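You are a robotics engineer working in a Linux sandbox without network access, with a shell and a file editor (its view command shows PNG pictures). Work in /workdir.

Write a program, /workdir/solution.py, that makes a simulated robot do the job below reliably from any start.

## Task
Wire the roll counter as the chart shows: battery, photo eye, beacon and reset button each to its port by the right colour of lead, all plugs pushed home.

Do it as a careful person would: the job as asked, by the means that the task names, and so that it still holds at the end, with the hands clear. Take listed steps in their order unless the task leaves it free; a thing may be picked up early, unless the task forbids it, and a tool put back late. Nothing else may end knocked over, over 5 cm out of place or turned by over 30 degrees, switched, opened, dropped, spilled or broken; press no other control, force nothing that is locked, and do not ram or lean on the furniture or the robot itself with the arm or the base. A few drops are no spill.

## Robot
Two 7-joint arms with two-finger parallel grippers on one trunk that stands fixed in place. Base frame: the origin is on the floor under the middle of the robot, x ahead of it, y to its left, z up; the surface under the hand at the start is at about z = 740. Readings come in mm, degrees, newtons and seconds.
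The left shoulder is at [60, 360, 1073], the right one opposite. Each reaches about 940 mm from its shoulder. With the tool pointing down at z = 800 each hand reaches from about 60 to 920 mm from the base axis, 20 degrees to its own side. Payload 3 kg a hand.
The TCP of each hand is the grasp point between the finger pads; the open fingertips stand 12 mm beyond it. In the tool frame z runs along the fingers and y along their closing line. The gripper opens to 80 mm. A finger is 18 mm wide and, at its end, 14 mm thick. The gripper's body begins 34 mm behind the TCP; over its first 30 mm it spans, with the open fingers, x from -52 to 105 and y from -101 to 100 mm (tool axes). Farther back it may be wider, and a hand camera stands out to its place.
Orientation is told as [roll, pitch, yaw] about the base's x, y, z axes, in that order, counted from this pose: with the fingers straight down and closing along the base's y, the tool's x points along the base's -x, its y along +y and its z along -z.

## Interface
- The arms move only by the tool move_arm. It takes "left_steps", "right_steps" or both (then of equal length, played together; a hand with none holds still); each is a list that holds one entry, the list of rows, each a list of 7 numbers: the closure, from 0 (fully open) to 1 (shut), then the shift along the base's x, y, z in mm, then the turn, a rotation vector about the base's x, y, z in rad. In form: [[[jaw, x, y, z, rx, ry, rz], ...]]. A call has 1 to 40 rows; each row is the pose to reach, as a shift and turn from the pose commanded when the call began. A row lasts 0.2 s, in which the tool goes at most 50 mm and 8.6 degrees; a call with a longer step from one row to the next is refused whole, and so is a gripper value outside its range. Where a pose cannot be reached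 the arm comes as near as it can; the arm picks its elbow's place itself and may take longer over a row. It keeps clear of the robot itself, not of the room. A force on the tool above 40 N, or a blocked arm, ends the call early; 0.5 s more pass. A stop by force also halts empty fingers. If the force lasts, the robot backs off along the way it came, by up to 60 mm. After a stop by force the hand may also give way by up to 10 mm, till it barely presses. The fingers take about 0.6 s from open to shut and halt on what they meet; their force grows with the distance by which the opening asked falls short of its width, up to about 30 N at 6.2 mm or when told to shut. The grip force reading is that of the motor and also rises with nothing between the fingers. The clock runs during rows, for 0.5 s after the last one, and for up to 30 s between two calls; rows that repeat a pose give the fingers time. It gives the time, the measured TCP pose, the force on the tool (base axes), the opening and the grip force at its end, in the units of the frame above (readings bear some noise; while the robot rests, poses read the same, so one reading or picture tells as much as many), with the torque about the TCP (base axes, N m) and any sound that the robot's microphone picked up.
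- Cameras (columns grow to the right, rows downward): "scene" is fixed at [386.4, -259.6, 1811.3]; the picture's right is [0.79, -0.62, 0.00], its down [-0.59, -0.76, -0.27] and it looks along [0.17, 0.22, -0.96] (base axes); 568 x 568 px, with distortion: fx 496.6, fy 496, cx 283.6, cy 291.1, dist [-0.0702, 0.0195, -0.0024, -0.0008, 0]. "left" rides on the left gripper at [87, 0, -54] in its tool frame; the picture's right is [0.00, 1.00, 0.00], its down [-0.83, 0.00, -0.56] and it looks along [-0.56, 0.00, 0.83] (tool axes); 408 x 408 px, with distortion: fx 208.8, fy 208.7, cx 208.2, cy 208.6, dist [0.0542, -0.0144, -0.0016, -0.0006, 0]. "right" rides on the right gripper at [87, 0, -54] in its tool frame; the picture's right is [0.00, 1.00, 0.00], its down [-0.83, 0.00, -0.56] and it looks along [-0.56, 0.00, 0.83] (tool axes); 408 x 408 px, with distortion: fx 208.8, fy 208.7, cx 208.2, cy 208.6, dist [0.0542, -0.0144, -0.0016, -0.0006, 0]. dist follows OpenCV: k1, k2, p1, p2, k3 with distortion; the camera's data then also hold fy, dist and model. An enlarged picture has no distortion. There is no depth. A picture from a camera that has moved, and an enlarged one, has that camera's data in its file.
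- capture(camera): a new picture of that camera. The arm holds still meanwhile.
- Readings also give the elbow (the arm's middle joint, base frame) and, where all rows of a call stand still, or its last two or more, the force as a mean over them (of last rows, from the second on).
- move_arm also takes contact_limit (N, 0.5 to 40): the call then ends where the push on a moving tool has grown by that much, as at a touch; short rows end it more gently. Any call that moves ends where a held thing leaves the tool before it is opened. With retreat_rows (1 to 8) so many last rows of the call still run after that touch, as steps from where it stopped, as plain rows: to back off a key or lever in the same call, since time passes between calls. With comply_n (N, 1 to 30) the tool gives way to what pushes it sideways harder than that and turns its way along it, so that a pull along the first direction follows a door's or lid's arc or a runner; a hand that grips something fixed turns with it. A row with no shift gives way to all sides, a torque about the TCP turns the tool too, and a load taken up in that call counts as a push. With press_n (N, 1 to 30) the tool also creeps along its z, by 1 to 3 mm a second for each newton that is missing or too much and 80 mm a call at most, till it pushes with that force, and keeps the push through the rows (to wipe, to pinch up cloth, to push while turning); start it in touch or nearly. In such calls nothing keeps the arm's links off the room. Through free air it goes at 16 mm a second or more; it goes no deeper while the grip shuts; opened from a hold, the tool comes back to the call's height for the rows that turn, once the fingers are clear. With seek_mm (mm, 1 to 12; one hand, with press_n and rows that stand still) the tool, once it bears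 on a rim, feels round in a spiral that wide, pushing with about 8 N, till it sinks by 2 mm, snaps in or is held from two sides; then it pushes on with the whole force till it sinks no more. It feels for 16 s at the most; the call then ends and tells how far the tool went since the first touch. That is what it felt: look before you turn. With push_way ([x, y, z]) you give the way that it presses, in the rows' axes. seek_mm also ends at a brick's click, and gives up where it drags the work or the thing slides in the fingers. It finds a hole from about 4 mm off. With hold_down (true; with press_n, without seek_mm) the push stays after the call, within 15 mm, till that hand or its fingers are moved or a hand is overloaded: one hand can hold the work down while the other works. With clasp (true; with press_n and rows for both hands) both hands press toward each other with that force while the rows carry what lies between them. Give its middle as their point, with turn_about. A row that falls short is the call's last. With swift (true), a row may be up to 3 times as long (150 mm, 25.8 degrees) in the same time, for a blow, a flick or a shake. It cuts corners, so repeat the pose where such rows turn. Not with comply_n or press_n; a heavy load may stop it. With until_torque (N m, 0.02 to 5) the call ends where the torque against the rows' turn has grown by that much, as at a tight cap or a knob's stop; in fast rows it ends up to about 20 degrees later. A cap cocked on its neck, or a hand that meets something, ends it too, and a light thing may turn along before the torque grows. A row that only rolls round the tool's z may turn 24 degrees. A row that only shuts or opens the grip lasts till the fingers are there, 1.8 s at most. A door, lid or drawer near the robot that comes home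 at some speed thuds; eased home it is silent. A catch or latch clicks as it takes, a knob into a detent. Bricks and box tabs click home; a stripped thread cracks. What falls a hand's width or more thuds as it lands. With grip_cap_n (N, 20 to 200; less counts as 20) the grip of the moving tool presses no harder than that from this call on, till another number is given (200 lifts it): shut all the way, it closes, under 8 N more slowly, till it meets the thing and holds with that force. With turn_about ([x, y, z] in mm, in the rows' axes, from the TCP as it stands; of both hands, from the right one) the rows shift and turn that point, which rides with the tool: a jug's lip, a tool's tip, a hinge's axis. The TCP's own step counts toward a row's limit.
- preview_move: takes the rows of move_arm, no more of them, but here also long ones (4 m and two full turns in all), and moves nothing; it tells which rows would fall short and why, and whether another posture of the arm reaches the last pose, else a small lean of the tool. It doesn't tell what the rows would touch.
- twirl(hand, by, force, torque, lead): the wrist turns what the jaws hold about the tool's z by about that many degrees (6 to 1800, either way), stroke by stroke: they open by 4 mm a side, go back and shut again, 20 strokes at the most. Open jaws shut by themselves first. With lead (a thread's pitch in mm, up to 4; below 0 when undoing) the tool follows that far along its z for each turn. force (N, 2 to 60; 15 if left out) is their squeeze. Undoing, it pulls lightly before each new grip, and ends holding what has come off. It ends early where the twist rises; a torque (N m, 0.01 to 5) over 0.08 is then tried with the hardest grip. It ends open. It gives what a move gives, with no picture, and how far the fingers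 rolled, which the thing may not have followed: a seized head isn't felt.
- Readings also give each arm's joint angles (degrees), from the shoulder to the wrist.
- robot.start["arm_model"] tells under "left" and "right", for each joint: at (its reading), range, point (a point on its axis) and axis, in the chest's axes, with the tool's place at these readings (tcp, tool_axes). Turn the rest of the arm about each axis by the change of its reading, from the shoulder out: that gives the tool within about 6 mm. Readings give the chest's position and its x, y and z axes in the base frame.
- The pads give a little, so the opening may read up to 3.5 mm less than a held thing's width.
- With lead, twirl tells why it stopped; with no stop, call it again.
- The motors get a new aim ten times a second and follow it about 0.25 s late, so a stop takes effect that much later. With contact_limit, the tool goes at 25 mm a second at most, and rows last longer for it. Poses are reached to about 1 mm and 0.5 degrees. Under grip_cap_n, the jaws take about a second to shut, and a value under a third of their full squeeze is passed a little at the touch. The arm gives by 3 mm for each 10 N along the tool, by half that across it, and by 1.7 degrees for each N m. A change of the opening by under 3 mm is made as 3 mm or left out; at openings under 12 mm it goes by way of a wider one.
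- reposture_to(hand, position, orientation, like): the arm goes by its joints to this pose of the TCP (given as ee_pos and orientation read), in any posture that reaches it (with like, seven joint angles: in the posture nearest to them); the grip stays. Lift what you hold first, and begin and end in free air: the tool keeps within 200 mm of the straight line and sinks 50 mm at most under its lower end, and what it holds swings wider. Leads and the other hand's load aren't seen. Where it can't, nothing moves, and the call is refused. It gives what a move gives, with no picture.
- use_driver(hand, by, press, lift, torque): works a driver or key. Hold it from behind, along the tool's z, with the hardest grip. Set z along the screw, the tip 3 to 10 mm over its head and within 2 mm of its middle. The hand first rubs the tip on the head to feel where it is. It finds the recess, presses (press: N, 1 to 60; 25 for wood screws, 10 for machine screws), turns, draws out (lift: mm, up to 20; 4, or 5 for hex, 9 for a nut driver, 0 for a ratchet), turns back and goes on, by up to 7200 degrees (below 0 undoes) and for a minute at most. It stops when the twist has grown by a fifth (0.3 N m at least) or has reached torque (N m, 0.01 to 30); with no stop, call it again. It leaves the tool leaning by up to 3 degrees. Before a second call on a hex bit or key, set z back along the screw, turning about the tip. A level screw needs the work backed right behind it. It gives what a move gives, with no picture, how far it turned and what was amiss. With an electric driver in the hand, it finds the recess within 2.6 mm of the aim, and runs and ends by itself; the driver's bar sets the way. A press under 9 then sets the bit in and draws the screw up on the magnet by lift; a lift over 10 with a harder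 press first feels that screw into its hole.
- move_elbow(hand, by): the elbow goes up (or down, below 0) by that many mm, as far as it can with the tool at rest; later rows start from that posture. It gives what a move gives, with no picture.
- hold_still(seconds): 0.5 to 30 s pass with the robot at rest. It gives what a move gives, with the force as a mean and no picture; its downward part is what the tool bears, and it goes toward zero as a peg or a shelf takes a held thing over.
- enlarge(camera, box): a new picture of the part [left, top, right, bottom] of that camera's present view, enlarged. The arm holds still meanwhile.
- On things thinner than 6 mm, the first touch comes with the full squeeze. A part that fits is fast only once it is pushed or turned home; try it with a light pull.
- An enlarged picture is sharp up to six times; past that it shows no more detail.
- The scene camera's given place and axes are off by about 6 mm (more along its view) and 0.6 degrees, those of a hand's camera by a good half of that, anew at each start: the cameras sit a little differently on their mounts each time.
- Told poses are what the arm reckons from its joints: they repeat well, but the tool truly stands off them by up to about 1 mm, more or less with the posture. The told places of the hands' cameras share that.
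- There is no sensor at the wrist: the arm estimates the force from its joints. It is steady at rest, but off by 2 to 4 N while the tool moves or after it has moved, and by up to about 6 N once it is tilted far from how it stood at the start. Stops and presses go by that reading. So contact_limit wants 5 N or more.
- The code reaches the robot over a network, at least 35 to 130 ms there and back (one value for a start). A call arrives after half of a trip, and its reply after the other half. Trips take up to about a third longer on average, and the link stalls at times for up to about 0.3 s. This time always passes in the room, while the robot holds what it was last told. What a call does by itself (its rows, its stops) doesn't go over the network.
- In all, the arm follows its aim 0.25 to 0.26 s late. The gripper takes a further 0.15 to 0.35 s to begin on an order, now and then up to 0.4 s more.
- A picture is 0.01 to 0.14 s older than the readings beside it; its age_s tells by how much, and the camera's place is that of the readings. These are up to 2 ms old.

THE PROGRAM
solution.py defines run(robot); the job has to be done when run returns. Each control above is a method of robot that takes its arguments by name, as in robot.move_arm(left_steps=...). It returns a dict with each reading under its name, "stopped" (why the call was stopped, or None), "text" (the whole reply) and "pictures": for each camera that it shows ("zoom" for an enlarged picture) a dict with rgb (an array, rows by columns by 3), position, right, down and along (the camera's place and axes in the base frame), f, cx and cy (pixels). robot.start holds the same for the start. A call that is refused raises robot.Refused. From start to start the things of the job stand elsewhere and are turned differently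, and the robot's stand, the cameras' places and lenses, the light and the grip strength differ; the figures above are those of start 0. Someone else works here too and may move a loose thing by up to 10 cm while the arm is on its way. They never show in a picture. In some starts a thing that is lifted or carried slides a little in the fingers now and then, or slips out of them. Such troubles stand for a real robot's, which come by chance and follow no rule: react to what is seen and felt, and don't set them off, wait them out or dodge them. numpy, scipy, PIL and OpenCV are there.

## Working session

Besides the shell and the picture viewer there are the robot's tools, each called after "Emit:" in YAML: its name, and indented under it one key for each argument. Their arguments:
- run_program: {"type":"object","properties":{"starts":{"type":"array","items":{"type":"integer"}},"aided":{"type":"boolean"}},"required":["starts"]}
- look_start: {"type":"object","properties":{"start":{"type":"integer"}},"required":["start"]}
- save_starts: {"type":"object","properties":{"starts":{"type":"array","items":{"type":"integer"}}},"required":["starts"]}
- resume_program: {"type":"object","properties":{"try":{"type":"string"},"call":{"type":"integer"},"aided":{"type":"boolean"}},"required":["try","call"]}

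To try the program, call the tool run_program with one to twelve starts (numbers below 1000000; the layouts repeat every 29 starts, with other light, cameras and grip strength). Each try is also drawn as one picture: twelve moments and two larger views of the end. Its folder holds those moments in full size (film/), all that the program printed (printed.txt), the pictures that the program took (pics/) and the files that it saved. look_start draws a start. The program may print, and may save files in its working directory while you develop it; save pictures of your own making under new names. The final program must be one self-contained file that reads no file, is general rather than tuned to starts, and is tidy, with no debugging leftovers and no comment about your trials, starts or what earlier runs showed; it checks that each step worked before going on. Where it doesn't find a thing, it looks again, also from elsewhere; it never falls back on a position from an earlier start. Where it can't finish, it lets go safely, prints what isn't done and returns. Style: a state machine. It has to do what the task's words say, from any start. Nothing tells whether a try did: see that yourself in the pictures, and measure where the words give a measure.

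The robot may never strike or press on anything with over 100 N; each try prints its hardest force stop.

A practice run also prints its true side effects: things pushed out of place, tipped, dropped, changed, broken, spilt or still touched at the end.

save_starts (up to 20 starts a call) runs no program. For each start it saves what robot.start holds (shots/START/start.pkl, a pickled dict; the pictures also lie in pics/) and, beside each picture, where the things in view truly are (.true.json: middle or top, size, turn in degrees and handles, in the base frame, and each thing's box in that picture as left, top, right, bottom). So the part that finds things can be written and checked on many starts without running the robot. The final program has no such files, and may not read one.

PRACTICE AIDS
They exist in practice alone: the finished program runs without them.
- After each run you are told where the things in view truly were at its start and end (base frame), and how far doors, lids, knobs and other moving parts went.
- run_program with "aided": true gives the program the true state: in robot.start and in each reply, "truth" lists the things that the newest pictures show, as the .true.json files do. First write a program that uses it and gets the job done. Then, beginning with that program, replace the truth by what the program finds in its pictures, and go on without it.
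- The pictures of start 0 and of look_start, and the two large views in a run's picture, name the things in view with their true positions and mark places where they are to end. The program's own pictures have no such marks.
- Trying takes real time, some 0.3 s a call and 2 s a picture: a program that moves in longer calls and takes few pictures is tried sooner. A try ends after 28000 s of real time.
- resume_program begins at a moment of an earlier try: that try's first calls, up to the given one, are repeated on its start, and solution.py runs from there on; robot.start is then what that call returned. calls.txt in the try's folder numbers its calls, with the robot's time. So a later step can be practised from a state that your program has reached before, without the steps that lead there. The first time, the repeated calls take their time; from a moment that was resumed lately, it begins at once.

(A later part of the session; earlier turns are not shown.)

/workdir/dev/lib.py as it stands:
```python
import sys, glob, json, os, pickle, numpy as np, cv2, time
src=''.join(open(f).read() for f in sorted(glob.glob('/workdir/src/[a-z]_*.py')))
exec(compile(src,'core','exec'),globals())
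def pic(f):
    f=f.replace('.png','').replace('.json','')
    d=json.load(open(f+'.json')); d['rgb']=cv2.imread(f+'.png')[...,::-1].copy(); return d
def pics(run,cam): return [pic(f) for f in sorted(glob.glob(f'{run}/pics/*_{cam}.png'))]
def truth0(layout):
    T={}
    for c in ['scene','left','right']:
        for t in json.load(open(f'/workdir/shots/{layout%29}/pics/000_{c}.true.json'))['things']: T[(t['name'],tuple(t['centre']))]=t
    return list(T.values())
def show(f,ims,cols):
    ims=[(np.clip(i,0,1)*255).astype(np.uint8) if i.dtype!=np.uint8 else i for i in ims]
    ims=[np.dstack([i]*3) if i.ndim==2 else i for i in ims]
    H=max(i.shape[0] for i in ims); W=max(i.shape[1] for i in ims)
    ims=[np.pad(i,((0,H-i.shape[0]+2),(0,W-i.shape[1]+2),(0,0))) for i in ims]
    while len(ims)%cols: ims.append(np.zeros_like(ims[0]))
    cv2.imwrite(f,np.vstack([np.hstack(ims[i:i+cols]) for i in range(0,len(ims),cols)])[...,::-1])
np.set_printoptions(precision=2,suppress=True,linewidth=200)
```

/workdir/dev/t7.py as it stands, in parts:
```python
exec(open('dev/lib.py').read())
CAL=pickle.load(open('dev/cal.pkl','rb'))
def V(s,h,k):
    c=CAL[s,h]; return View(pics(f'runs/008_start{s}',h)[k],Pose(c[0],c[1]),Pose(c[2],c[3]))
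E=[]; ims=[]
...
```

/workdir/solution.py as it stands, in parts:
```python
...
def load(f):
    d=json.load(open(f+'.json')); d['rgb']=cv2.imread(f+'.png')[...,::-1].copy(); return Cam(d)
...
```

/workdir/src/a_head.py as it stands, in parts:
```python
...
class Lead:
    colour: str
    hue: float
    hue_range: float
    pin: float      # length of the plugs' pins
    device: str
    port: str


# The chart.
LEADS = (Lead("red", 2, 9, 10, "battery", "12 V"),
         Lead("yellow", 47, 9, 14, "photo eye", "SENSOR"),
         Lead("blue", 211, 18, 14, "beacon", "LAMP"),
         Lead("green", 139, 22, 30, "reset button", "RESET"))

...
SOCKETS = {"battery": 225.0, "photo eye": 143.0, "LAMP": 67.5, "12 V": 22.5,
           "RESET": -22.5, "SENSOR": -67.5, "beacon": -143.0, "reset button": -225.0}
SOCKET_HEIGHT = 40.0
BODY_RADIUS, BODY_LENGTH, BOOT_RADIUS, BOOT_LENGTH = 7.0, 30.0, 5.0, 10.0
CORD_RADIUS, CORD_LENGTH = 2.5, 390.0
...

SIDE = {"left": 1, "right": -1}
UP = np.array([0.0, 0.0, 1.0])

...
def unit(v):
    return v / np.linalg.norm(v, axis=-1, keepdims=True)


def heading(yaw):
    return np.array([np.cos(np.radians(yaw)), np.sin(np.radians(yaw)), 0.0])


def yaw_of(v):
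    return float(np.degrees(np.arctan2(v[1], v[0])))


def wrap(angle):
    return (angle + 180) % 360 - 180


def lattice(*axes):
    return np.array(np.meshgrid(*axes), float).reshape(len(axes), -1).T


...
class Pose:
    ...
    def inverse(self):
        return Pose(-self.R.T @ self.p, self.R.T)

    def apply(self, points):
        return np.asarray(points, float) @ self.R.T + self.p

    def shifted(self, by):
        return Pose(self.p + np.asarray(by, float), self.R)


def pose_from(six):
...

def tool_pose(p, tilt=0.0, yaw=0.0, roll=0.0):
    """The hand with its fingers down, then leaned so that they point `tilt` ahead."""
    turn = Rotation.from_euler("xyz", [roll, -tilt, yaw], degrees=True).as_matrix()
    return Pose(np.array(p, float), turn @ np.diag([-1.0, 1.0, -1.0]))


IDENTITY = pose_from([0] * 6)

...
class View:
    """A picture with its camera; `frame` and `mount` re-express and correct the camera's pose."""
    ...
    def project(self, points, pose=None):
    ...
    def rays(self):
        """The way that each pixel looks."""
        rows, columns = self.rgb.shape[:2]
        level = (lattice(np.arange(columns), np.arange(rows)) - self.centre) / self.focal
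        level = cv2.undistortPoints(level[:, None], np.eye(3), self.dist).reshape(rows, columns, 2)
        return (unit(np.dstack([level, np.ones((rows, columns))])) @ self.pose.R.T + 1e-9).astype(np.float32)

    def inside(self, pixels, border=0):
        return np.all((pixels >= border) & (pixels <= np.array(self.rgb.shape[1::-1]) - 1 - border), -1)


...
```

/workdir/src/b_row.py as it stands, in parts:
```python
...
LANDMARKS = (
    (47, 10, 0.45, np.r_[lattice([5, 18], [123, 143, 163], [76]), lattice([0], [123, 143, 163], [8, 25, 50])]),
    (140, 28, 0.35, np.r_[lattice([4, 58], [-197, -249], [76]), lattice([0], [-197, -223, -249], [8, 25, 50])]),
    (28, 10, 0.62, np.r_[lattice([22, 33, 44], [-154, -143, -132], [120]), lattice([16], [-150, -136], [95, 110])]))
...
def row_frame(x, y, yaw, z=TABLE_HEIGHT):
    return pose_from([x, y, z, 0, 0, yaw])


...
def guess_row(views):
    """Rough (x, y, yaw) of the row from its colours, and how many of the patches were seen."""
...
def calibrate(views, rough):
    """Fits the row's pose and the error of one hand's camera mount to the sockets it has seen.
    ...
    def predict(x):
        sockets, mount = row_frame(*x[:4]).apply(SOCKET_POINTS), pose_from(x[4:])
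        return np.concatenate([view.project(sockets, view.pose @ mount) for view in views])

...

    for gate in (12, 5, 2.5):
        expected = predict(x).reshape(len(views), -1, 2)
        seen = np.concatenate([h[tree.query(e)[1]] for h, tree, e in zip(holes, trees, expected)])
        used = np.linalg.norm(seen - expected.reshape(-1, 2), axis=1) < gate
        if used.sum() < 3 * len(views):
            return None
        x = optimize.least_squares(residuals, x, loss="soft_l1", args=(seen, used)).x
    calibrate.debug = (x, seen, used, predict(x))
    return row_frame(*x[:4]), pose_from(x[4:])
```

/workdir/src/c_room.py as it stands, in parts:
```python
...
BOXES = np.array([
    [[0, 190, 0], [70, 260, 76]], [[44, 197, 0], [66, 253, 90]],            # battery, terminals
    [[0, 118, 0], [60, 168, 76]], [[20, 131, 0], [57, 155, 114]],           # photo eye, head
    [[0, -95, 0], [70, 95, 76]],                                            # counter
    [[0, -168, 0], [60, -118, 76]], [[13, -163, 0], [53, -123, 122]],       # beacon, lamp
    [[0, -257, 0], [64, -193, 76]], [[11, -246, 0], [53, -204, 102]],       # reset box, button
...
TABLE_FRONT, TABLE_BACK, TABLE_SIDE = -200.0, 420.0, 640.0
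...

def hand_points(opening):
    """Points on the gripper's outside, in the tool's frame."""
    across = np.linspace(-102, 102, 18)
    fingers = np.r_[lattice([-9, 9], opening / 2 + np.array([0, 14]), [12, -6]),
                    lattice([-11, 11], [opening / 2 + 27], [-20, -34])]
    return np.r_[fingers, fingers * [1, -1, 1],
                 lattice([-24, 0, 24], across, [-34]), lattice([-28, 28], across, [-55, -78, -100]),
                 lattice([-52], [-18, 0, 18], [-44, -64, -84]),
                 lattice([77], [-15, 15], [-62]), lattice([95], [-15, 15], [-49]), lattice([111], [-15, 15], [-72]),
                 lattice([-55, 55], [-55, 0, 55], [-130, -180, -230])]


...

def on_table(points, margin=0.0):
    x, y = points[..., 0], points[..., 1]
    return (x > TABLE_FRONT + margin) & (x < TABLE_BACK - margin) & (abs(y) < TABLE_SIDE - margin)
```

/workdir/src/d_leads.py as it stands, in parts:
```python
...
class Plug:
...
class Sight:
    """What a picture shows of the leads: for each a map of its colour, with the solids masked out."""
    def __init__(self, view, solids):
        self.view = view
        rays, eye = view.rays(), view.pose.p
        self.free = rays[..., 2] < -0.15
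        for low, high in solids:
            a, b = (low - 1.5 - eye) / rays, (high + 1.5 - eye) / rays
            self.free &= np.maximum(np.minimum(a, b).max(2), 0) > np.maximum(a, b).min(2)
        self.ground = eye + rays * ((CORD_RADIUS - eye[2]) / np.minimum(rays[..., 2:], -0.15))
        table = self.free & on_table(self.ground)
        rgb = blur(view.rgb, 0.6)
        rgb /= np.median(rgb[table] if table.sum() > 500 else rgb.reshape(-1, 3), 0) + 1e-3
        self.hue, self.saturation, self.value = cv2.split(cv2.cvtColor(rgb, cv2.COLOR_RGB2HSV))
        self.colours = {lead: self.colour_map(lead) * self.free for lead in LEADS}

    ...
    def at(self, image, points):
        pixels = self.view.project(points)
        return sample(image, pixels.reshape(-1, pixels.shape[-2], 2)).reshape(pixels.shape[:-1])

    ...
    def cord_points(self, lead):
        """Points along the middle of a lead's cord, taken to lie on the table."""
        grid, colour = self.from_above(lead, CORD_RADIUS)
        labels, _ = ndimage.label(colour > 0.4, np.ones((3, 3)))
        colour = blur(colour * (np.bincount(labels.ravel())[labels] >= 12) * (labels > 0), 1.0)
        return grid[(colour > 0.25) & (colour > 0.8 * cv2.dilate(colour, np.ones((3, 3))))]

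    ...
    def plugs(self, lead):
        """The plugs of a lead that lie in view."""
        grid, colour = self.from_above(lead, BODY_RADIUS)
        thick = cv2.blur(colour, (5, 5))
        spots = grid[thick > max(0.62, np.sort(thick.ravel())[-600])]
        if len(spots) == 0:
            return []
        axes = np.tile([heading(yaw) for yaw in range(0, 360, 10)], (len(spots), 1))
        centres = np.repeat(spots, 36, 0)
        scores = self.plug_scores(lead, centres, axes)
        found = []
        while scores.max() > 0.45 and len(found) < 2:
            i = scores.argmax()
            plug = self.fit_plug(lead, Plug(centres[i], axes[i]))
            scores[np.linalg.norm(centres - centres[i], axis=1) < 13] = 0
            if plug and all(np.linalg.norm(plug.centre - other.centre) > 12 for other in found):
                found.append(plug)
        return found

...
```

```bash
cd /workdir; python3 - <<'EOF'
p='/workdir/src/a_head.py'; s=open(p).read()
a=s.index("def tool_pose"); b=s.index("IDENTITY =")
s=s[:a]+'''FINGERS_DOWN = np.diag([-1.0, 1.0, -1.0])


def stance_at(point, tilt, yaw):
    """A stance of a hand is its TCP, how far its fingers lean ahead from straight down, and its yaw."""
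    return np.r_[point, tilt, yaw].astype(float)


def raised(stance, by):
    return stance + [0, 0, by, 0, 0]


def at_height(stance, height):
    return raised(stance, height - stance[2])


def tool_pose(stance):
    turn = Rotation.from_euler("yz", [-stance[3], stance[4]], degrees=True).as_matrix()
    return Pose(stance[:3], turn @ FINGERS_DOWN)


def steps_along(stances, step):
    """The way through these stances, in steps of at most `step` mm and a matching turn."""
    steps = []
    for a, b in zip(stances, stances[1:]):
        count = max(np.linalg.norm((b - a)[:3]) / step, np.linalg.norm((b - a)[3:]) / min(7.5, step / 3), 1)
        steps += list(np.linspace(a, b, int(np.ceil(count)) + 1)[1:])
    return steps


'''+s[b:]
s=s.replace('''    def shifted(self, by):
        return Pose(self.p + np.asarray(by, float), self.R)

''','')
s=s.replace('''        return np.asarray(points, float) @ self.R.T + self.p

def pose_from''','''        return np.asarray(points, float) @ self.R.T + self.p


def pose_from''')
s=s.replace('''    port: str


# The chart.''','''    port: str
    hand: str       # the side on which it is laid out


# The chart.''')
s=s.replace('"12 V"),\n','"12 V", "left"),\n').replace('"SENSOR"),\n','"SENSOR", "left"),\n').replace('"LAMP"),\n','"LAMP", "right"),\n').replace('"RESET"))','"RESET", "right"))')
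open(p,'w').write(s)

p='/workdir/src/b_row.py'; s=open(p).read()
s=s.replace("    calibrate.debug = (x, seen, used, predict(x))\n","")
open(p,'w').write(s)

p='/workdir/src/c_room.py'; s=open(p).read()
a=s.index("def hand_points"); b=s.index("def on_table")
s=s[:a]+'''# Points on the outside of the gripper's body, its camera and the wrist, in the tool's frame.
HAND = np.r_[lattice([-24, 0, 24], np.linspace(-102, 102, 18), [-34]),
             lattice([-28, 28], np.linspace(-102, 102, 9), [-55, -100]),
             lattice([-52], [-18, 0, 18], [-44, -64, -84]),
             lattice([77], [-15, 15], [-62]), lattice([95], [-15, 15], [-49]), lattice([111], [-15, 15], [-72]),
             lattice([-55, 55], [-55, 0, 55], [-130, -180, -230])]


def hand_shape(opening):
    finger = np.r_[lattice([-9, 9], [opening / 2, opening / 2 + 14], [12, -6]),
                   lattice([-11, 11], [opening / 2 + 27], [-20, -34])]
    return np.r_[HAND, finger, finger * [1, -1, 1]]


def gaps(points, solids):
    """How far each point is from the nearest solid."""
    outside = np.maximum(np.maximum(solids[:, 0] - points[:, None], points[:, None] - solids[:, 1]), 0)
    return np.sqrt((outside ** 2).sum(2).min(1))


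def clearance(stances, shape, solids):
    """The least gap between the solids and a shape that rides with the tool through these stances."""
    return min(gaps(tool_pose(stance).apply(shape), solids).min() for stance in stances)


'''+s[b:]
open(p,'w').write(s)

p='/workdir/src/d_leads.py'; s=open(p).read()
s=s.replace('''            if plug and all(np.linalg.norm(plug.centre - other.centre) > 12 for other in found):''','''            if (plug and self.view.inside(self.view.project(plug.point(np.array([-38, 38])))).all()
                    and all(np.linalg.norm(plug.centre - other.centre) > 12 for other in found)):''')
s=s.replace('''        self.ground = eye + rays * ((CORD_RADIUS - eye[2]) / np.minimum(rays[..., 2:], -0.15))
        table = self.free & on_table(self.ground)
''','''        table = self.free & on_table(eye - rays * eye[2] / np.minimum(rays[..., 2:], -0.15))
''')
s+='''
    def seated_gap(self, lead, socket):
        """How far the plug in a socket stands out from being home; None if there is no such plug."""
        axis = heading(0)
        home = np.array([-BODY_LENGTH, SOCKETS[socket], SOCKET_HEIGHT])
        side = unit(np.cross(axis, home - self.view.pose.p))
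        ahead = np.arange(-lead.pin - 12, 14, 0.25)
        strips = home + ahead[:, None, None] * axis + np.array([-5, -4, 4, 5])[:, None] * side
        body = self.at(self.colours[lead], strips).mean(1)
        width = 32
        sums = np.convolve(body, np.ones(width) / width, "valid")
        edge = sums[width:] - sums[:-width]
        return -float(ahead[edge.argmax() + width]) if edge.max() > 0.5 else None


@dataclass(frozen=True)
class Lay:
    """How a lead lies: its loose plugs, points of its cord, and points of all other leads."""
    plugs: list
    cord: np.ndarray
    others: np.ndarray


def linked(points, reach=16):
    tree = spatial.cKDTree(points)
    return tree.sparse_distance_matrix(tree, reach).tocsr()


def without_specks(points):
    """Those points that are part of a long strand which touches the table."""
    if len(points) == 0:
        return points
    _, labels = sparse.csgraph.connected_components(linked(points))
    return points[np.bincount(labels, on_table(points, 5))[labels] >= 35]


def read_lay(sight, lead):
    points = {each: without_specks(sight.cord_points(each)) for each in LEADS}
    cord = points.pop(lead)
    return Lay(sight.plugs(lead) if len(cord) else [], cord, np.concatenate(list(points.values())))
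'''
open(p,'w').write(s)
EOF
cat > src/e_arm.py <<'EOF'


# ---------------------------------------------------------------- an arm

class Arm:
    """One arm with its camera, moved by stances in the row's frame."""

    def __init__(self, robot, name):
        self.robot, self.name, self.side = robot, name, SIDE[name]
        self.frame, self.mount = row_frame(0, 0, 0), IDENTITY
        self.opening = FULL_OPENING
        self.read(robot.start)
        self.lens = View(robot.start["pictures"][name], self.tool)
        self.shoulder = np.array(robot.start["chest position"]) + SHOULDER * [1, self.side, 1]

    def read(self, reply):
        turn = Rotation.from_euler("xyz", reply[f"{self.name}_orientation"], degrees=True).as_matrix()
        self.tool = Pose(np.array(reply[f"{self.name}_ee_pos"], float), turn @ FINGERS_DOWN)
        self.width = reply[f"{self.name}_width"]
        self.reply = reply

    @property
    def stance(self):
        pose = self.frame.inverse() @ self.tool
        _, pitch, yaw = Rotation.from_matrix(pose.R @ FINGERS_DOWN).as_euler("xyz", degrees=True)
        return stance_at(pose.p, -pitch, self.wrist_yaw(yaw))

    def wrist_yaw(self, yaw):
        """The same heading, counted within the turn that this wrist has."""
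        middle = -60 * self.side
        return middle + wrap(yaw - middle)

    def spare_reach(self, stance):
        """Roughly how much nearer than the arm's limits a stance is."""
        wrist = (self.frame @ tool_pose(stance)).apply(WRIST)
        return min(ARM_LENGTH - np.linalg.norm(wrist - self.shoulder), 155 - abs(stance[4] + 60 * self.side))

    def rows(self, stances):
        poses = [self.frame @ tool_pose(stance) for stance in stances]
        return [[1 - self.opening / FULL_OPENING, *(pose.p - self.tool.p).tolist(),
                 *Rotation.from_matrix(pose.R @ self.tool.R.T).as_rotvec().tolist()] for pose in poses]

    def reaches(self, stances):
        """Asks the robot whether the hand can go from here through these stances."""
        steps = steps_along([self.stance, *stances], 45)
        steps = [steps[round(i)] for i in np.linspace(0, len(steps) - 1, min(len(steps), 40))]
        return "fall short" not in self.robot.preview_move(**{f"{self.name}_steps": [self.rows(steps)]})["text"]

    def play(self, rows, **options):
        self.read(self.robot.move_arm(**{f"{self.name}_steps": [rows]}, **options))

    def stay(self, rows, **options):
        self.play([[1 - self.opening / FULL_OPENING] + [0.0] * 6] * rows, **options)

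    def move(self, stances, step=45, **options):
        """Goes through the stances, `step` mm a row; tells whether it got to the last."""
        steps = steps_along([self.stance, *stances], step)
        for first in range(0, len(steps), 40):
            self.play(self.rows(steps[first:first + 40]), **options)
            if self.reply["stopped"]:
                return False
        return np.linalg.norm((self.stance - stances[-1])[:3]) < 4

    def way_to(self, goal, solids):
        """A way for the empty hand: straight if that is high and clear, else over the top."""
        here = self.stance
        if (min(here[2], goal[2]) > 90
                and clearance(steps_along([here, goal], 25), hand_shape(FULL_OPENING), solids) > 20):
            return [goal]
        return [at_height(here, max(here[2], SAFE_HEIGHT)), at_height(goal, max(goal[2], SAFE_HEIGHT)), goal]

    def set_jaws(self, opening):
        self.opening = opening
        self.stay(2)

    def pixels_of(self, points):
        """Where the hand's camera now sees these points."""
        return self.lens.project((self.tool.inverse() @ self.frame).apply(points), self.lens.pose @ self.mount)

    def picture(self):
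        return self.robot.capture(camera=self.name)["pictures"][self.name]

    def look(self, at=None):
        """The camera's whole view, or the part of it around the points `at`, enlarged."""
        if at is None:
            return View(self.picture(), self.frame, self.mount)
        size = np.array(self.lens.rgb.shape[1::-1])
        pixels = np.clip(self.pixels_of(at), 0, size)
        side = int(np.clip(np.ptp(pixels, axis=0).max(), size.min() / 6, size.min()))
        corner = np.clip((pixels.min(0) + pixels.max(0) - side) / 2, 0, size - side).astype(int)
        reply = self.robot.enlarge(camera=self.name, box=[*corner.tolist(), *(corner + side).tolist()])
        return View(reply["pictures"]["zoom"], self.frame, self.mount)
EOF
cat > src/f_plan.py <<'EOF'


# ---------------------------------------------------------------- planning

def holding_stance(arm, plug):
    """The stance in which the fingers hold a level plug by the back of its body."""
    return stance_at(plug.point(BODY_LENGTH / 2 - GRIP_BEHIND) + GRIP_ABOVE * UP, GRIP_TILT, arm.wrist_yaw(plug.yaw))


def finger_room(point, yaw, lay, own_half_width):
    """How far to both sides of a point the table is free for the fingertips."""
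    def aside(points):
        along, across = ((points - point) @ np.c_[heading(yaw), heading(yaw + 90)]).T
        return abs(across[abs(along) < 14])

    own = aside(lay.cord)
    return np.r_[own[own > own_half_width], aside(lay.others), 99].min() - CORD_RADIUS


def opening_for(room, least, most):
    """The widest opening that leaves the fingers in that room; None if even the least doesn't."""
    opening = min(2 * (room - FINGER_THICKNESS - 1), most)
    return opening if opening >= least else None


def plug_grasp(arm, plug, lay, solids):
    """The stance and the opening to take a plug where it lies, or None if there isn't room."""
    stance = holding_stance(arm, plug)
    opening = opening_for(finger_room(stance[:3], plug.yaw, lay, BODY_RADIUS + 2), 20, 32)
    if (opening and on_table(plug.centre) and arm.spare_reach(stance) > 0
            and clearance([stance, raised(stance, 60), raised(stance, 120)], hand_shape(opening), solids) > 6):
        return stance, opening
    return None


def carrying_way(start, goal, lead, solids):
    """A low way from a lifted plug to the front of a socket, round the end of the row if need be."""
    plug = tool_pose(stance_at([0, 0, 0], GRIP_TILT, 0)).inverse().apply(
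        lattice([0, GRIP_BEHIND, GRIP_BEHIND + lead.pin], [-BODY_RADIUS, BODY_RADIUS], [-GRIP_ABOVE - BODY_RADIUS]))
    shape = np.r_[hand_shape(2 * BODY_RADIUS), plug]
    ways = []
    for height in (CARRY_HEIGHT, SAFE_HEIGHT):
        first, last = at_height(start, height), at_height(goal, height)
        corners = [np.r_[x, start[1], height, GRIP_TILT, yaw]
                   for x in (goal[0], -130) for yaw in (start[4] / 2, start[4], 0)]
        ways += [[first, last, goal]] + [[first, corner, last, goal] for corner in corners]
    needed = min(12, clearance([start, goal], shape, solids) - 1)
    return next((way for way in ways if clearance(steps_along(way, 15), shape, solids) > needed), ways[-1])


def cord_grasps(arm, lay, ends, wanted, solids):
    """Ways to pinch the cord, best first: with room for the hand and about `wanted` mm from the ends."""
    tree = spatial.cKDTree(lay.cord)
    sources = [tree.query(end.point(-BODY_LENGTH))[1] for end in ends]
    along = sparse.csgraph.dijkstra(linked(lay.cord), indices=sources, min_only=True)
    _, spaced = np.unique(np.round(lay.cord / 9), axis=0, return_index=True)
    grasps = []
    for i in spaced:
        near = lay.cord[tree.query_ball_point(lay.cord[i], 11)]
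        if not (12 < along[i] < np.inf and on_table(lay.cord[i], 3) and len(near) > 5):
            continue
        point = lay.cord[tree.query_ball_point(lay.cord[i], 4)].mean(0)
        course = yaw_of(np.linalg.svd(near - near.mean(0))[2][0])
        for askew, about in lattice([0, -20, 20], [0, 180]):
            yaw = arm.wrist_yaw(course + askew + about)
            opening = opening_for(finger_room(point, yaw, lay, 11), 13, 22)
            for tilt in (0, 15, 30) if opening else ():
                lean = np.radians(tilt)
                tcp = point * [1, 1, 0] + (12 * np.cos(lean) + 9 * np.sin(lean)) * UP
                stance = stance_at(tcp, tilt, yaw)
                gap = clearance([stance, raised(stance, 60), raised(stance, 120)], hand_shape(opening), solids)
                if gap > 5 and arm.spare_reach(stance) > 0:
                    cost = (0.25 * abs(along[i] - wanted) + 0.6 * abs(askew) + 0.4 * tilt + 2 * max(15 - gap, 0)
                            + 1.5 * (22 - opening) + 0.1 * abs(yaw))
                    grasps.append((cost, stance, opening, along[i]))
    return sorted(grasps, key=lambda grasp: grasp[0])


def towed(start, goal, trailer):
    """By how many degrees something at `trailer` swings round when its hitch goes straight to `goal`."""
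    back, arm = (start - goal)[:2], (trailer - start)[:2]
    angle = wrap(yaw_of(arm) - yaw_of(back))
    shrink = np.exp(-np.linalg.norm(back) / np.linalg.norm(arm))
    return 2 * np.degrees(np.arctan(np.tan(np.radians(angle) / 2) * shrink)) - angle, abs(angle)


def drag_cost(arm, stance, goal, ends, lay, solids):
    """How poor a drag of the cord to `goal` would leave the plugs, and how far the lead swings in it."""
    start = stance[:3] * [1, 1, 0]
    middle = np.mean([end.centre for end in ends], 0)
    swing, angle = towed(start, goal, middle)
    if angle > 110:
        return np.inf, swing
    cost = 0.1 * np.linalg.norm(goal - start) + 0.3 * max(angle - 50, 0) + 0.7 * max(TABLE_FRONT + 10 - goal[0], 0)
    for share in (0.25, 0.5, 0.75, 1.0):
        hitch = start + share * (goal - start)
        turn = pose_from([0, 0, 0, 0, 0, towed(start, hitch, middle)[0]])
        plugs = [Plug(hitch + turn.apply(end.centre - start), turn.apply(end.axis)) for end in ends]
        cost += 8 * (gaps(np.array([plug.centre for plug in plugs]), solids) < BODY_RADIUS).sum()
    for plug in plugs:
        hold = holding_stance(arm, plug)
        crowd = np.linalg.norm(lay.others - plug.centre, axis=1).min(initial=99)
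        cost += (3 * max(35 - clearance([hold], hand_shape(32), solids), 0) + 3 * max(30 - arm.spare_reach(hold), 0)
                 + 3 * max(TABLE_FRONT + 70 - plug.centre[0], 0) + 3 * max(abs(plug.centre[1]) - TABLE_SIDE + 90, 0)
                 + 1.5 * max(55 - crowd, 0) + 0.25 * abs(plug.yaw)) / len(plugs)
    return cost, swing


def plan_drag(arm, lay, ends, anchor, solids):
    """Where to pinch a lead's cord and where to tow it, so that its plugs come to lie in the open.

    `anchor` is where the cord leaves a plug that is in already, if one is. Returns the stance and
    opening of the pinch and the stance at the end of the drag, or None.
    """
    wanted = CORD_LENGTH / 2 if len(ends) == 2 else 50
    goals = lattice(np.arange(-260, 101, 30), arm.side * np.arange(-20, 581, 40), [0])
    plans, tried = [], []
    for cost, stance, opening, along in cord_grasps(arm, lay, ends, wanted, solids):
        if any(np.linalg.norm(stance - other) < 35 for other in tried):
            continue
        tried.append(stance)
        for goal in goals:
            if anchor is None or np.linalg.norm(goal - anchor) < CORD_LENGTH - along - 40:
                more, swing = drag_cost(arm, stance, goal, ends, lay, solids)
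                end = stance_at(goal + stance[2] * UP, stance[3], stance[4] + swing)
                plans.append((cost + more, stance, opening, end))
        if len(tried) == 5:
            break
    for cost, stance, opening, end in sorted(plans, key=lambda plan: plan[0])[:300]:
        way = [raised(stance, DRAG_LIFT), raised(end, DRAG_LIFT), end]
        if (cost < np.inf and arm.spare_reach(end) > 0
                and clearance(steps_along(way, 15), hand_shape(opening), solids) > 5
                and arm.reaches(arm.way_to(stance, solids) + way)):
            return stance, opening, end
    return None
EOF
cat > src/g_job.py <<'EOF'


# ---------------------------------------------------------------- the job

# Stances for the left hand to look from; the right hand's are their mirror images.
SOCKET_VIEWS = ([-90, 190, 170, -5, 20], [-80, 160, 100, 25, 0], [-70, 170, 110, 20, -35])
LEAD_VIEWS = ([-110, 330, 250, 0, 0], [50, 400, 230, 5, 0], [-130, 120, 250, 0, 0], [150, 380, 230, -15, -40])
REST = [-150, 430, 280, 0, 0]


class Job:
    """The state machine: each state is a method that acts, checks, and returns the next state."""

    def __init__(self, robot):
        self.robot = robot
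        self.arms = {name: Arm(robot, name) for name in SIDE}
        self.plugged = set()                        # sockets with their plug home
        self.tries = dict.fromkeys(LEADS, 0)
        self.lead = self.arm = self.socket = None   # what is being worked on
        self.lay = self.plug = self.way = None
        self.checks = 0

    def run(self):
        state = self.locate_row
        while state:
            state = state()

    # -- helpers

    @property
    def solids(self):
        return np.array([*BOXES, *map(plug_box, self.plugged)])

    def travel(self, arm, goal):
        return arm.move(arm.way_to(goal, self.solids))

    def go_to_view(self, arm, view):
        return self.travel(arm, np.array(view, float) * [1, arm.side, 1, 1, arm.side])

    def sight(self, at=None):
        return Sight(self.arm.look(at), self.solids)

    def let_go(self, opening=26):
        self.arm.set_jaws(opening)
        self.arm.move([at_height(self.arm.stance, SAFE_HEIGHT)])

    def take(self, stance, opening):
        """Comes down on something, the last bit by feel, and shuts the fingers on it."""
        self.arm.opening = opening
        if not self.travel(self.arm, raised(stance, 20)):
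            return
        if not self.arm.move([stance], contact_limit=8):
            self.arm.move([raised(self.arm.stance, 1)])
        self.arm.set_jaws(0)

    def holds_plug(self):
        return 2 * BODY_RADIUS - 3.5 < self.arm.width < 2 * BODY_RADIUS + 1

    # -- states

    def locate_row(self):
        views = [View(picture) for picture in self.robot.start["pictures"].values()]
        self.rough, patches = guess_row(views)
        if patches < len(LANDMARKS):
            return self.finish
        for arm in self.arms.values():
            arm.frame = row_frame(*self.rough)
            self.go_to_view(arm, REST)
        return self.calibrate_hands

    def calibrate_hands(self):
        for arm in self.arms.values():
            views = []
            for view in SOCKET_VIEWS:
                self.go_to_view(arm, view)
                views.append(View(arm.picture()))
            fit = calibrate(views, self.rough)
            self.go_to_view(arm, REST)
            if fit is None:
                return self.finish
            arm.frame, arm.mount = fit
        return self.choose_socket

    def choose_socket(self):
        for lead in LEADS:
            for socket in (lead.device, lead.port):
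                if socket not in self.plugged and self.tries[lead] < TRIES_PER_LEAD:
                    if self.arm and self.arm.name != lead.hand:
                        self.go_to_view(self.arm, REST)
                    self.lead, self.socket, self.arm = lead, socket, self.arms[lead.hand]
                    self.tries[lead] += 1
                    return self.survey
        return self.check_all

    def survey(self):
        loose = 2 - len(self.plugged & {self.lead.device, self.lead.port})
        lays = []
        for view in LEAD_VIEWS:
            self.arm.opening = FULL_OPENING
            self.go_to_view(self.arm, view)
            lay = read_lay(self.sight(), self.lead)
            if len(lay.cord):
                around = lattice([-50, 50], [-50, 50], [0])
                close = read_lay(self.sight((lay.cord[:, None] + around).reshape(-1, 3)), self.lead)
                lays.append(Lay(close.plugs[:loose], close.cord, np.r_[close.others, lay.others]))
                if len(lays[-1].plugs) == loose:
                    break
        if not lays:
            return self.choose_socket
        self.lay = max(lays, key=lambda lay: (len(lay.plugs), len(lay.cord)))
        if not self.lay.plugs:
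            return self.choose_socket
        self.plug = min(self.lay.plugs, key=lambda plug: abs(plug.centre[1]))
        grasp = plug_grasp(self.arm, self.plug, self.lay, self.solids)
        if grasp and self.arm.reaches(self.arm.way_to(grasp[0], self.solids)):
            return self.pick
        return self.drag_lead

    def drag_lead(self):
        lead, arm = self.lead, self.arm
        anchor = next((np.array([-BODY_LENGTH - BOOT_LENGTH, SOCKETS[socket], SOCKET_HEIGHT])
                       for socket in self.plugged & {lead.device, lead.port}), None)
        plan = plan_drag(arm, self.lay, self.lay.plugs, anchor, self.solids)
        if plan is None:
            return self.choose_socket
        stance, opening, end = plan
        self.take(stance, opening)
        if 1 < arm.width < 2 * CORD_RADIUS + 1.5:
            if arm.move([raised(stance, DRAG_LIFT), raised(end, DRAG_LIFT)], step=20):
                arm.move([raised(end, 4)], contact_limit=8)
        self.let_go(18)
        return self.choose_socket

    def pick(self):
        arm = self.arm
        hold = holding_stance(arm, self.plug)
        self.travel(arm, raised(hold, 120))
        lay = read_lay(self.sight(self.plug.centre + lattice([-55, 55], [-55, 55], [0])), self.lead)
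        near = [plug for plug in lay.plugs if np.linalg.norm(plug.centre - self.plug.centre) < 15]
        grasp = near and plug_grasp(arm, near[0], lay, self.solids)
        if not grasp:
            return self.drag_lead if near else self.choose_socket
        self.picked = grasp[0]
        self.take(*grasp)
        if not self.holds_plug():
            self.let_go(grasp[1])
            return self.choose_socket
        return self.carry

    def carry(self):
        arm = self.arm
        home = holding_stance(arm, Plug(np.array([-BODY_LENGTH / 2, SOCKETS[self.socket], SOCKET_HEIGHT]), heading(0)))
        self.home = home
        self.way = carrying_way(arm.stance, home - [self.lead.pin + 25, 0, 0, 0, 0], self.lead, self.solids)
        arrived = arm.move(self.way, step=25)
        if not self.holds_plug():
            self.let_go()
            return self.choose_socket
        return self.insert if arrived else self.put_back

    def insert(self):
        arm = self.arm
        before = self.home - [self.lead.pin + 4, 0, 0, 0, 0]
        arm.move([before], step=15)
        if np.linalg.norm(arm.stance - before) > 0.5:
            arm.move([before])
        arm.stay(5, press_n=24, seek_mm=4, push_way=arm.frame.R[:, 0].tolist())
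        if arm.stance[0] > self.home[0] - 3:
            self.let_go(24)
            return self.check_plug
        arm.move([self.way[-1]], step=15)
        return self.put_back

    def put_back(self):
        self.arm.move([*self.way[-2::-1], raised(self.picked, 15)], step=25)
        self.arm.move([self.picked], contact_limit=8)
        self.let_go()
        return self.choose_socket

    def seated_gap(self, lead, socket):
        middle = np.array([-BODY_LENGTH, SOCKETS[socket], SOCKET_HEIGHT])
        self.travel(self.arm, stance_at([50, middle[1], 180], 0, 0))
        view = self.arm.look(middle + lattice([-50, 30], [-40, 40], [0]))
        return Sight(view, BOXES).seated_gap(lead, socket)

    def check_plug(self):
        gap = self.seated_gap(self.lead, self.socket)
        if gap is not None and gap < 2:
            self.plugged.add(self.socket)
        return self.choose_socket

    def check_all(self):
        return self.finish

    def finish(self):
        for arm in self.arms.values():
            self.go_to_view(arm, REST)
        for lead in LEADS:
            for socket in (lead.device, lead.port):
                if socket not in self.plugged:
                    print(f"Not done: the {lead.colour} lead is not home in the {socket} socket.")
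        return None


def run(robot):
    Job(robot).run()
EOF
python3 - <<'EOF'
p='/workdir/src/a_head.py'; s=open(p).read()
s=s.replace('''SIDE = {"left": 1, "right": -1}
''','''# The robot.
SIDE = {"left": 1, "right": -1}
SHOULDER = np.array([60.0, 360.0, 0.0])     # the left one, from the chest
WRIST = np.array([88.0, 0.0, -207.0])       # in the tool's frame
ARM_LENGTH = 705.0                          # from the shoulder to the wrist
FULL_OPENING, FINGER_THICKNESS = 80.0, 14.0

# The way of working. A plug is held with the fingers leaning ahead, which keeps the hand off the boxes.
GRIP_TILT, GRIP_BEHIND, GRIP_ABOVE = 25.0, 24.0, 8.0    # the TCP from the front of the plug's body
CARRY_HEIGHT, SAFE_HEIGHT, DRAG_LIFT = 80.0, 150.0, 15.0
TRIES_PER_LEAD = 10

''')
open(p,'w').write(s)
EOF
cat > dev/tail.py <<'EOF'


# ---- dev tail (logging only)
import pickle, time
np.set_printoptions(precision=1, suppress=True, linewidth=200)
_LOG = []
_F = open("log.txt", "w")
def _log(*a):
    print(*a, file=_F, flush=True)
class _Spy:
    def __init__(s, robot):
        s._r = robot; s.start = robot.start; s.Refused = robot.Refused; s.n = 0; s.truth = robot.start.get("truth"); s.t = 0; s.job = None
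    def __getattr__(s, name):
        f = getattr(s._r, name)
        def call(**kw):
            r = f(**kw); s.n += 1; s.truth = r.get("truth", s.truth); s.t = r.get("time", s.t)
            if name == "move_arm":
                h = "left" if "left_steps" in kw else "right"
                a = s.job.arms[h]; a.read(r)
                ex = [l for l in r["text"].split("\n") if "heard" in l or "went" in l or "short" in l]
                _log(f"   {s.n} t{s.t} {h[0]} {len(kw[h+'_steps'][0])}r", a.stance, "F", r[h + "_contact_force"], "w", r[h + "_width"], "g", r[h + "_grip_force"], {k: v for k, v in kw.items() if "steps" not in k and k != "push_way"} or "", r["stopped"] or "", *ex)
            elif name == "preview_move":
                if "short" in r["text"]: _log(f"   {s.n} preview", r["text"][:200])
            else: _log(f"   {s.n} {name}", kw.get("camera"))
            j = s.job
            _LOG.append(dict(n=s.n, call=name, state=s.state, truth=s.truth, lead=j.lead and j.lead.colour, socket=j.socket, plugged=set(j.plugged),
                             hand=j.arm and j.arm.name, arms={h: (a.frame.p, a.frame.R, a.mount.p, a.mount.R, a.tool.p, a.tool.R) for h, a in j.arms.items()}))
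            return r
        return call
def _true_plugs(spy, job):
    out = []
    for t in spy.truth or []:
        if job.lead and t["name"] == job.lead.colour + " plug":
            c = job.arm.frame.inverse().apply(np.array(t["centre"]) + heading(t["yaw"] + 90) * (5 - job.lead.pin / 2))
            out.append(f"({c[0]:.0f} {c[1]:.0f} {c[2]:.0f} y{wrap(t['yaw']+90):.0f} t{t['tilt']})")
    return " ".join(out)
def run(robot):
    spy = _Spy(robot); job = spy.job = Job(spy); state = job.locate_row; seq = []
    try:
        while state:
            spy.state = state.__name__
            _log(f"{spy.state} {job.lead and job.lead.colour} {job.socket} t{spy.t} truth {_true_plugs(spy, job)}")
            if spy.state == "pick": _log("   plug", job.plug.centre, round(job.plug.yaw))
            if spy.state == "carry" and DEV_HAND: pass
            if spy.state == "insert" and DEV_HAND:
                p = job.arm.stance[:3] + [5, 0, -8]; job.arm.look(p + lattice([-1, 1], [-1, 1], [0]))
                _log("   inhand truth", _true_plugs(spy, job), "tcp", job.arm.stance)
            seq.append(dict(survey="S", drag_lead="D", pick="p", carry="c", insert="i", put_back="B", check_plug="v ").get(spy.state, ""))
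            state = state()
            if spy.t > DEV_LIMIT: _log("limit"); break
    finally:
        pickle.dump(_LOG, open("log.pkl", "wb"))
        print("".join(seq), len(job.plugged), "t", spy.t)
_gap = Job.seated_gap
def _seated(self, lead, socket):
    g = _gap(self, lead, socket); _log("   gap", lead.colour, socket, g); return g
Job.seated_gap = _seated
DEV_HAND, DEV_LIMIT = True, 400
EOF
cat > build.sh <<'EOF'
#!/bin/bash
cd /workdir
if [ "$1" = dev ]; then cat src/[a-z]_*.py dev/tail.py > solution.py; else cat src/[a-z]_*.py > solution.py; fi
python3 -m py_compile solution.py && (python3 -m pyflakes solution.py 2>/dev/null; wc -l solution.py)
EOF
chmod +x build.sh; ./build.sh dev
python3 - <<'EOF'
import pickle
d=pickle.load(open('/workdir/shots/0/start.pkl','rb')); print([k for k in d]); print(d['chest position'])
EOF
```

```text
994 solution.py
['stopped', 'text', 'time', 'left_ee_pos', 'left_orientation', 'left_contact_force', 'left_torque', 'left_width', 'left_grip_force', 'left_joint angles', 'left_elbow', 'right_ee_pos', 'right_orientation', 'right_contact_force', 'right_torque', 'right_width', 'right_grip_force', 'right_joint angles', 'right_elbow', 'chest position', 'chest axes', 'pictures', 'arm_model']
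[0.1, 0.2, 1073.0]
```

```bash
cd /workdir; cat > dev/t8.py <<'EOF'
exec(open('dev/lib.py').read())
CAL=pickle.load(open('dev/cal.pkl','rb'))
def V(s,h,k):
    c=CAL[s,h]; return View(pics(f'runs/008_start{s}',h)[k],Pose(c[0],c[1]),Pose(c[2],c[3]))
class R:
    start=pickle.load(open('shots/0/start.pkl','rb'))
    def preview_move(s,**k): return dict(text='ok')
def px(p,side): return (int(300-side*(p[1]-side*330)*0.85*side),int(270-p[0]*0.85))
ims=[]
for s in range(29,41):
  for h,leads in (('left',LEADS[:2]),('right',LEADS[2:])):
    c=CAL[s,h]; arm=Arm(R(),h); arm.frame=Pose(c[0],c[1]); side=arm.side
    SS=[Sight(V(s,h,k),BOXES) for k in (4,5)]
    im=np.full((520,600,3),90,np.uint8); P=lambda p:px(p,side)
    cv2.rectangle(im,P([-200,-640]),P([420,640]),(130,130,130),-1)
    for lo,hi in BOXES: cv2.rectangle(im,P(lo),P(hi),(30,30,30),1)
    for L in leads:
        col=dict(red=(255,0,0),yellow=(255,255,0),blue=(0,60,255),green=(0,255,0))[L.colour]
        lays=[read_lay(S,L) for S in SS]; lay=lays[0] if len(lays[0].plugs)==2 else lays[1]
        for q in lay.cord: cv2.circle(im,P(q),1,col,-1)
        plug=min(lay.plugs,key=lambda p:abs(p.centre[1]))
        g=plug_grasp(arm,plug,lay,BOXES); go=[plug_grasp(arm,p,lay,BOXES) is not None for p in lay.plugs if p is not plug]
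        if g:
            home=holding_stance(arm,Plug(np.array([-15,SOCKETS[L.device],40]),heading(0)))
            way=carrying_way(g[0],home-[L.pin+25,0,0,0,0],L,BOXES)
            cv2.polylines(im,[np.array([P(w) for w in way])],False,(255,255,255),1); print(s,L.colour,'direct',g[0],g[1],len(way),way[0][2])
        else:
            t=time.time(); pl=plan_drag(arm,lay,lay.plugs,None,BOXES); print(s,L.colour,'drag',go,pl,'%.1f'%(time.time()-t))
            if pl:
                a,_,b=pl; cv2.arrowedLine(im,P(a),P(b),col,1,tipLength=.05)
                cv2.line(im,P(a[:3]+20*heading(a[4]+90)),P(a[:3]-20*heading(a[4]+90)),(255,255,255),2)
                T=pose_from([0,0,0,0,0,b[4]-a[4]])
                for p in lay.plugs:
                    c_=b[:3]+T.apply(p.centre-a[:3]); cv2.line(im,P(c_-15*T.apply(p.axis)),P(c_+15*T.apply(p.axis)),col,4)
    cv2.putText(im,f'{s} {h}',(5,20),0,.7,(255,255,255),2); ims.append(cv2.resize(im,None,fx=.55,fy=.55,interpolation=cv2.INTER_AREA))
show('view/m1.png',ims,6)
EOF
time python3 dev/t8.py
```

```text
29 red drag [False] (array([-51.25, 302.  ,  12.  ,   0.  , -88.36]), 22, array([-170.  ,  540.  ,   12.  ,    0.  , -129.07])) 0.9
29 yellow direct [171.36 347.1   15.    25.    21.21] 32 3 150.0
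29 blue direct [  16.96 -404.32   15.     25.     -3.32] 32 4 80.0
29 green drag [True] (array([ -63.71, -264.57,   12.  ,    0.  ,   52.95]), 22, array([-200.  , -380.  ,   12.  ,    0.  ,   87.04])) 1.0
30 red drag [False] (array([-47.67, 301.67,  12.  ,   0.  , -85.99]), 22, array([-170.  ,  460.  ,   12.  ,    0.  , -113.02])) 0.9
30 yellow direct [ 84.44 410.58  15.    25.   -14.87] 32 4 80.0
30 blue drag [True] (array([ -45.  , -301.  ,   12.  ,    0.  ,   12.77]), 22, array([-200.  , -420.  ,   12.  ,    0.  ,   58.83])) 1.0
30 green drag [False] (array([ 146.  , -361.5 ,   13.92,   15.  ,   17.48]), 22, array([-110.  , -500.  ,   13.92,   15.  ,    2.89])) 1.1
31 red drag [True] (array([-40.8 , 290.4 ,  13.92,  15.  , -88.72]), 22, array([-200.  ,  420.  ,   13.92,   15.  , -117.61])) 1.1
31 yellow direct [-23.24 428.37  15.    25.    30.36] 32 4 80.0
31 blue direct [ 173.22 -319.43   15.     25.     28.54] 32 3 150.0
31 green drag [False] (array([-121.14, -198.57,   12.  ,    0.  ,  -32.22]), 22, array([-200.  , -180.  ,   12.  ,    0.  ,  -19.48])) 0.9
32 red direct [-44.24 300.3   15.    25.   -15.42] 32 3 80.0
32 yellow direct [ 21.74 412.51  15.    25.    -5.44] 32 4 80.0
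32 blue drag [False] (array([  41.14, -435.43,   12.  ,    0.  ,  -32.29]), 22, array([ -80.  , -580.  ,   12.  ,    0.  ,  -18.92])) 1.1
32 green drag [False] (array([ -67.  , -393.  ,   12.  ,    0.  ,  -17.95]), 22, array([-200.  , -420.  ,   12.  ,    0.  ,  -17.91])) 0.9
33 red drag [False] (array([ 13.43, 351.14,  12.  ,   0.  ,  56.71]), 22, array([-170.  ,  580.  ,   12.  ,    0.  ,   42.44])) 0.8
33 yellow drag [True] (array([ 14.67, 419.11,  12.  ,   0.  ,  38.48]), 22, array([-50.  , 580.  ,  12.  ,   0.  ,  12.62])) 0.9
33 blue direct [ -47.4  -414.94   15.     25.      2.16] 32 3 80.0
33 green direct [ -19.59 -290.8    15.     25.     -1.17] 32 4 80.0
34 red drag [False] (array([-174.4 ,  274.4 ,   12.  ,    0.  ,   45.91]), 22, array([-200.  ,  420.  ,   12.  ,    0.  ,    1.91])) 0.8
34 yellow drag [False] (array([-40.  , 480.5 ,  12.  ,   0.  ,   0.94]), 22, array([-110.  ,  500.  ,   12.  ,    0.  ,    7.42])) 1.1
34 blue direct [ 158.19 -416.7    15.     25.     10.56] 32 4 80.0
34 green drag [False] (array([-113.14, -318.57,   12.  ,    0.  ,  -38.46]), 22, array([-170.  , -420.  ,   12.  ,    0.  ,  -13.38])) 1.0
35 red drag [False] None 1.5
35 yellow direct [130.56 428.21  15.    25.    35.18] 32 4 80.0
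35 blue direct [ 168.8  -421.62   15.     25.     12.75] 32 4 80.0
35 green drag [True] (array([ -66.  , -321.25,   12.  ,    0.  ,    6.97]), 22, array([-170.  , -380.  ,   12.  ,    0.  ,   27.83])) 1.0
36 red drag [False] (array([-15.14, 294.57,  14.89,  30.  , -69.73]), 22, array([-200.  ,  420.  ,   14.89,   30.  ,  -86.27])) 0.7
36 yellow direct [ -0.76 385.1   15.    25.    15.16] 32 4 80.0
36 blue direct [  93.61 -402.59   15.     25.    -26.62] 32 4 80.0
36 green drag [False] (array([-157. , -305. ,   12. ,    0. ,   -6.5]), 22, array([-200.  , -180.  ,   12.  ,    0.  ,  -43.47])) 0.6
37 red direct [-64.22 324.47  15.    25.   -31.35] 32 3 80.0
37 yellow direct [ 73.08 436.15  15.    25.   -13.26] 32 4 80.0
37 blue direct [  99.74 -424.35   15.     25.     -7.97] 32 4 80.0
37 green drag [False] (array([ -81.14, -329.43,   12.  ,    0.  ,   33.13]), 22, array([-170.  , -380.  ,   12.  ,    0.  ,   44.75])) 0.9
38 red drag [False] (array([-48.  , 332.25,  12.  ,   0.  ,   0.35]), 22, array([-170.  ,  540.  ,   12.  ,    0.  ,  -39.28])) 0.9
38 yellow direct [191.49 389.32  15.    25.    11.69] 32 4 80.0
38 blue drag [False] (array([  31.71, -541.43,   12.  ,    0.  ,   -8.22]), 22, array([ -50.  , -540.  ,   12.  ,    0.  ,  -21.69])) 1.1
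38 green drag [False] (array([  10.75, -300.  ,   14.89,   30.  ,   87.  ]), 22, array([-170.  , -540.  ,   14.89,   30.  ,  117.73])) 0.6
39 red drag [False] (array([-113.  ,  321.  ,   12.  ,    0.  ,   13.09]), 22, array([-200.  ,  380.  ,   12.  ,    0.  ,   -4.05])) 0.9
39 yellow drag [True] (array([122.75, 356.5 ,  12.  ,   0.  ,  18.94]), 22, array([100.  , 460.  ,  12.  ,   0.  ,  -4.14])) 0.4
39 blue drag [False] (array([ -25.5 , -551.25,   12.  ,    0.  ,  -64.77]), 22, array([ -80.  , -540.  ,   12.  ,    0.  ,  -74.49])) 1.1
39 green drag [False] (array([-166.57, -273.14,   12.  ,    0.  ,  -47.5 ]), 22, array([-200.  , -380.  ,   12.  ,    0.  ,  -11.82])) 0.9
40 red drag [False] (array([-157.  ,  353.  ,   12.  ,    0.  ,   18.93]), 22, array([-200. ,  380. ,   12. ,    0. ,   13.2])) 0.9
40 yellow drag [False] (array([-76.  , 538.25,  12.  ,   0.  ,  15.49]), 22, array([-110.  ,  540.  ,   12.  ,    0.  ,   21.41])) 0.9
40 blue drag [False] (array([   3.  , -479.  ,   12.  ,    0.  ,  -11.28]), 22, array([ -50.  , -460.  ,   12.  ,    0.  ,  -21.66])) 1.2
40 green drag [False] (array([ -76.75, -372.  ,   12.  ,    0.  ,   77.1 ]), 22, array([-170.  , -420.  ,   12.  ,    0.  ,   81.61])) 1.1
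real	1m5.880s
user	1m4.627s
sys	0m1.345s
```

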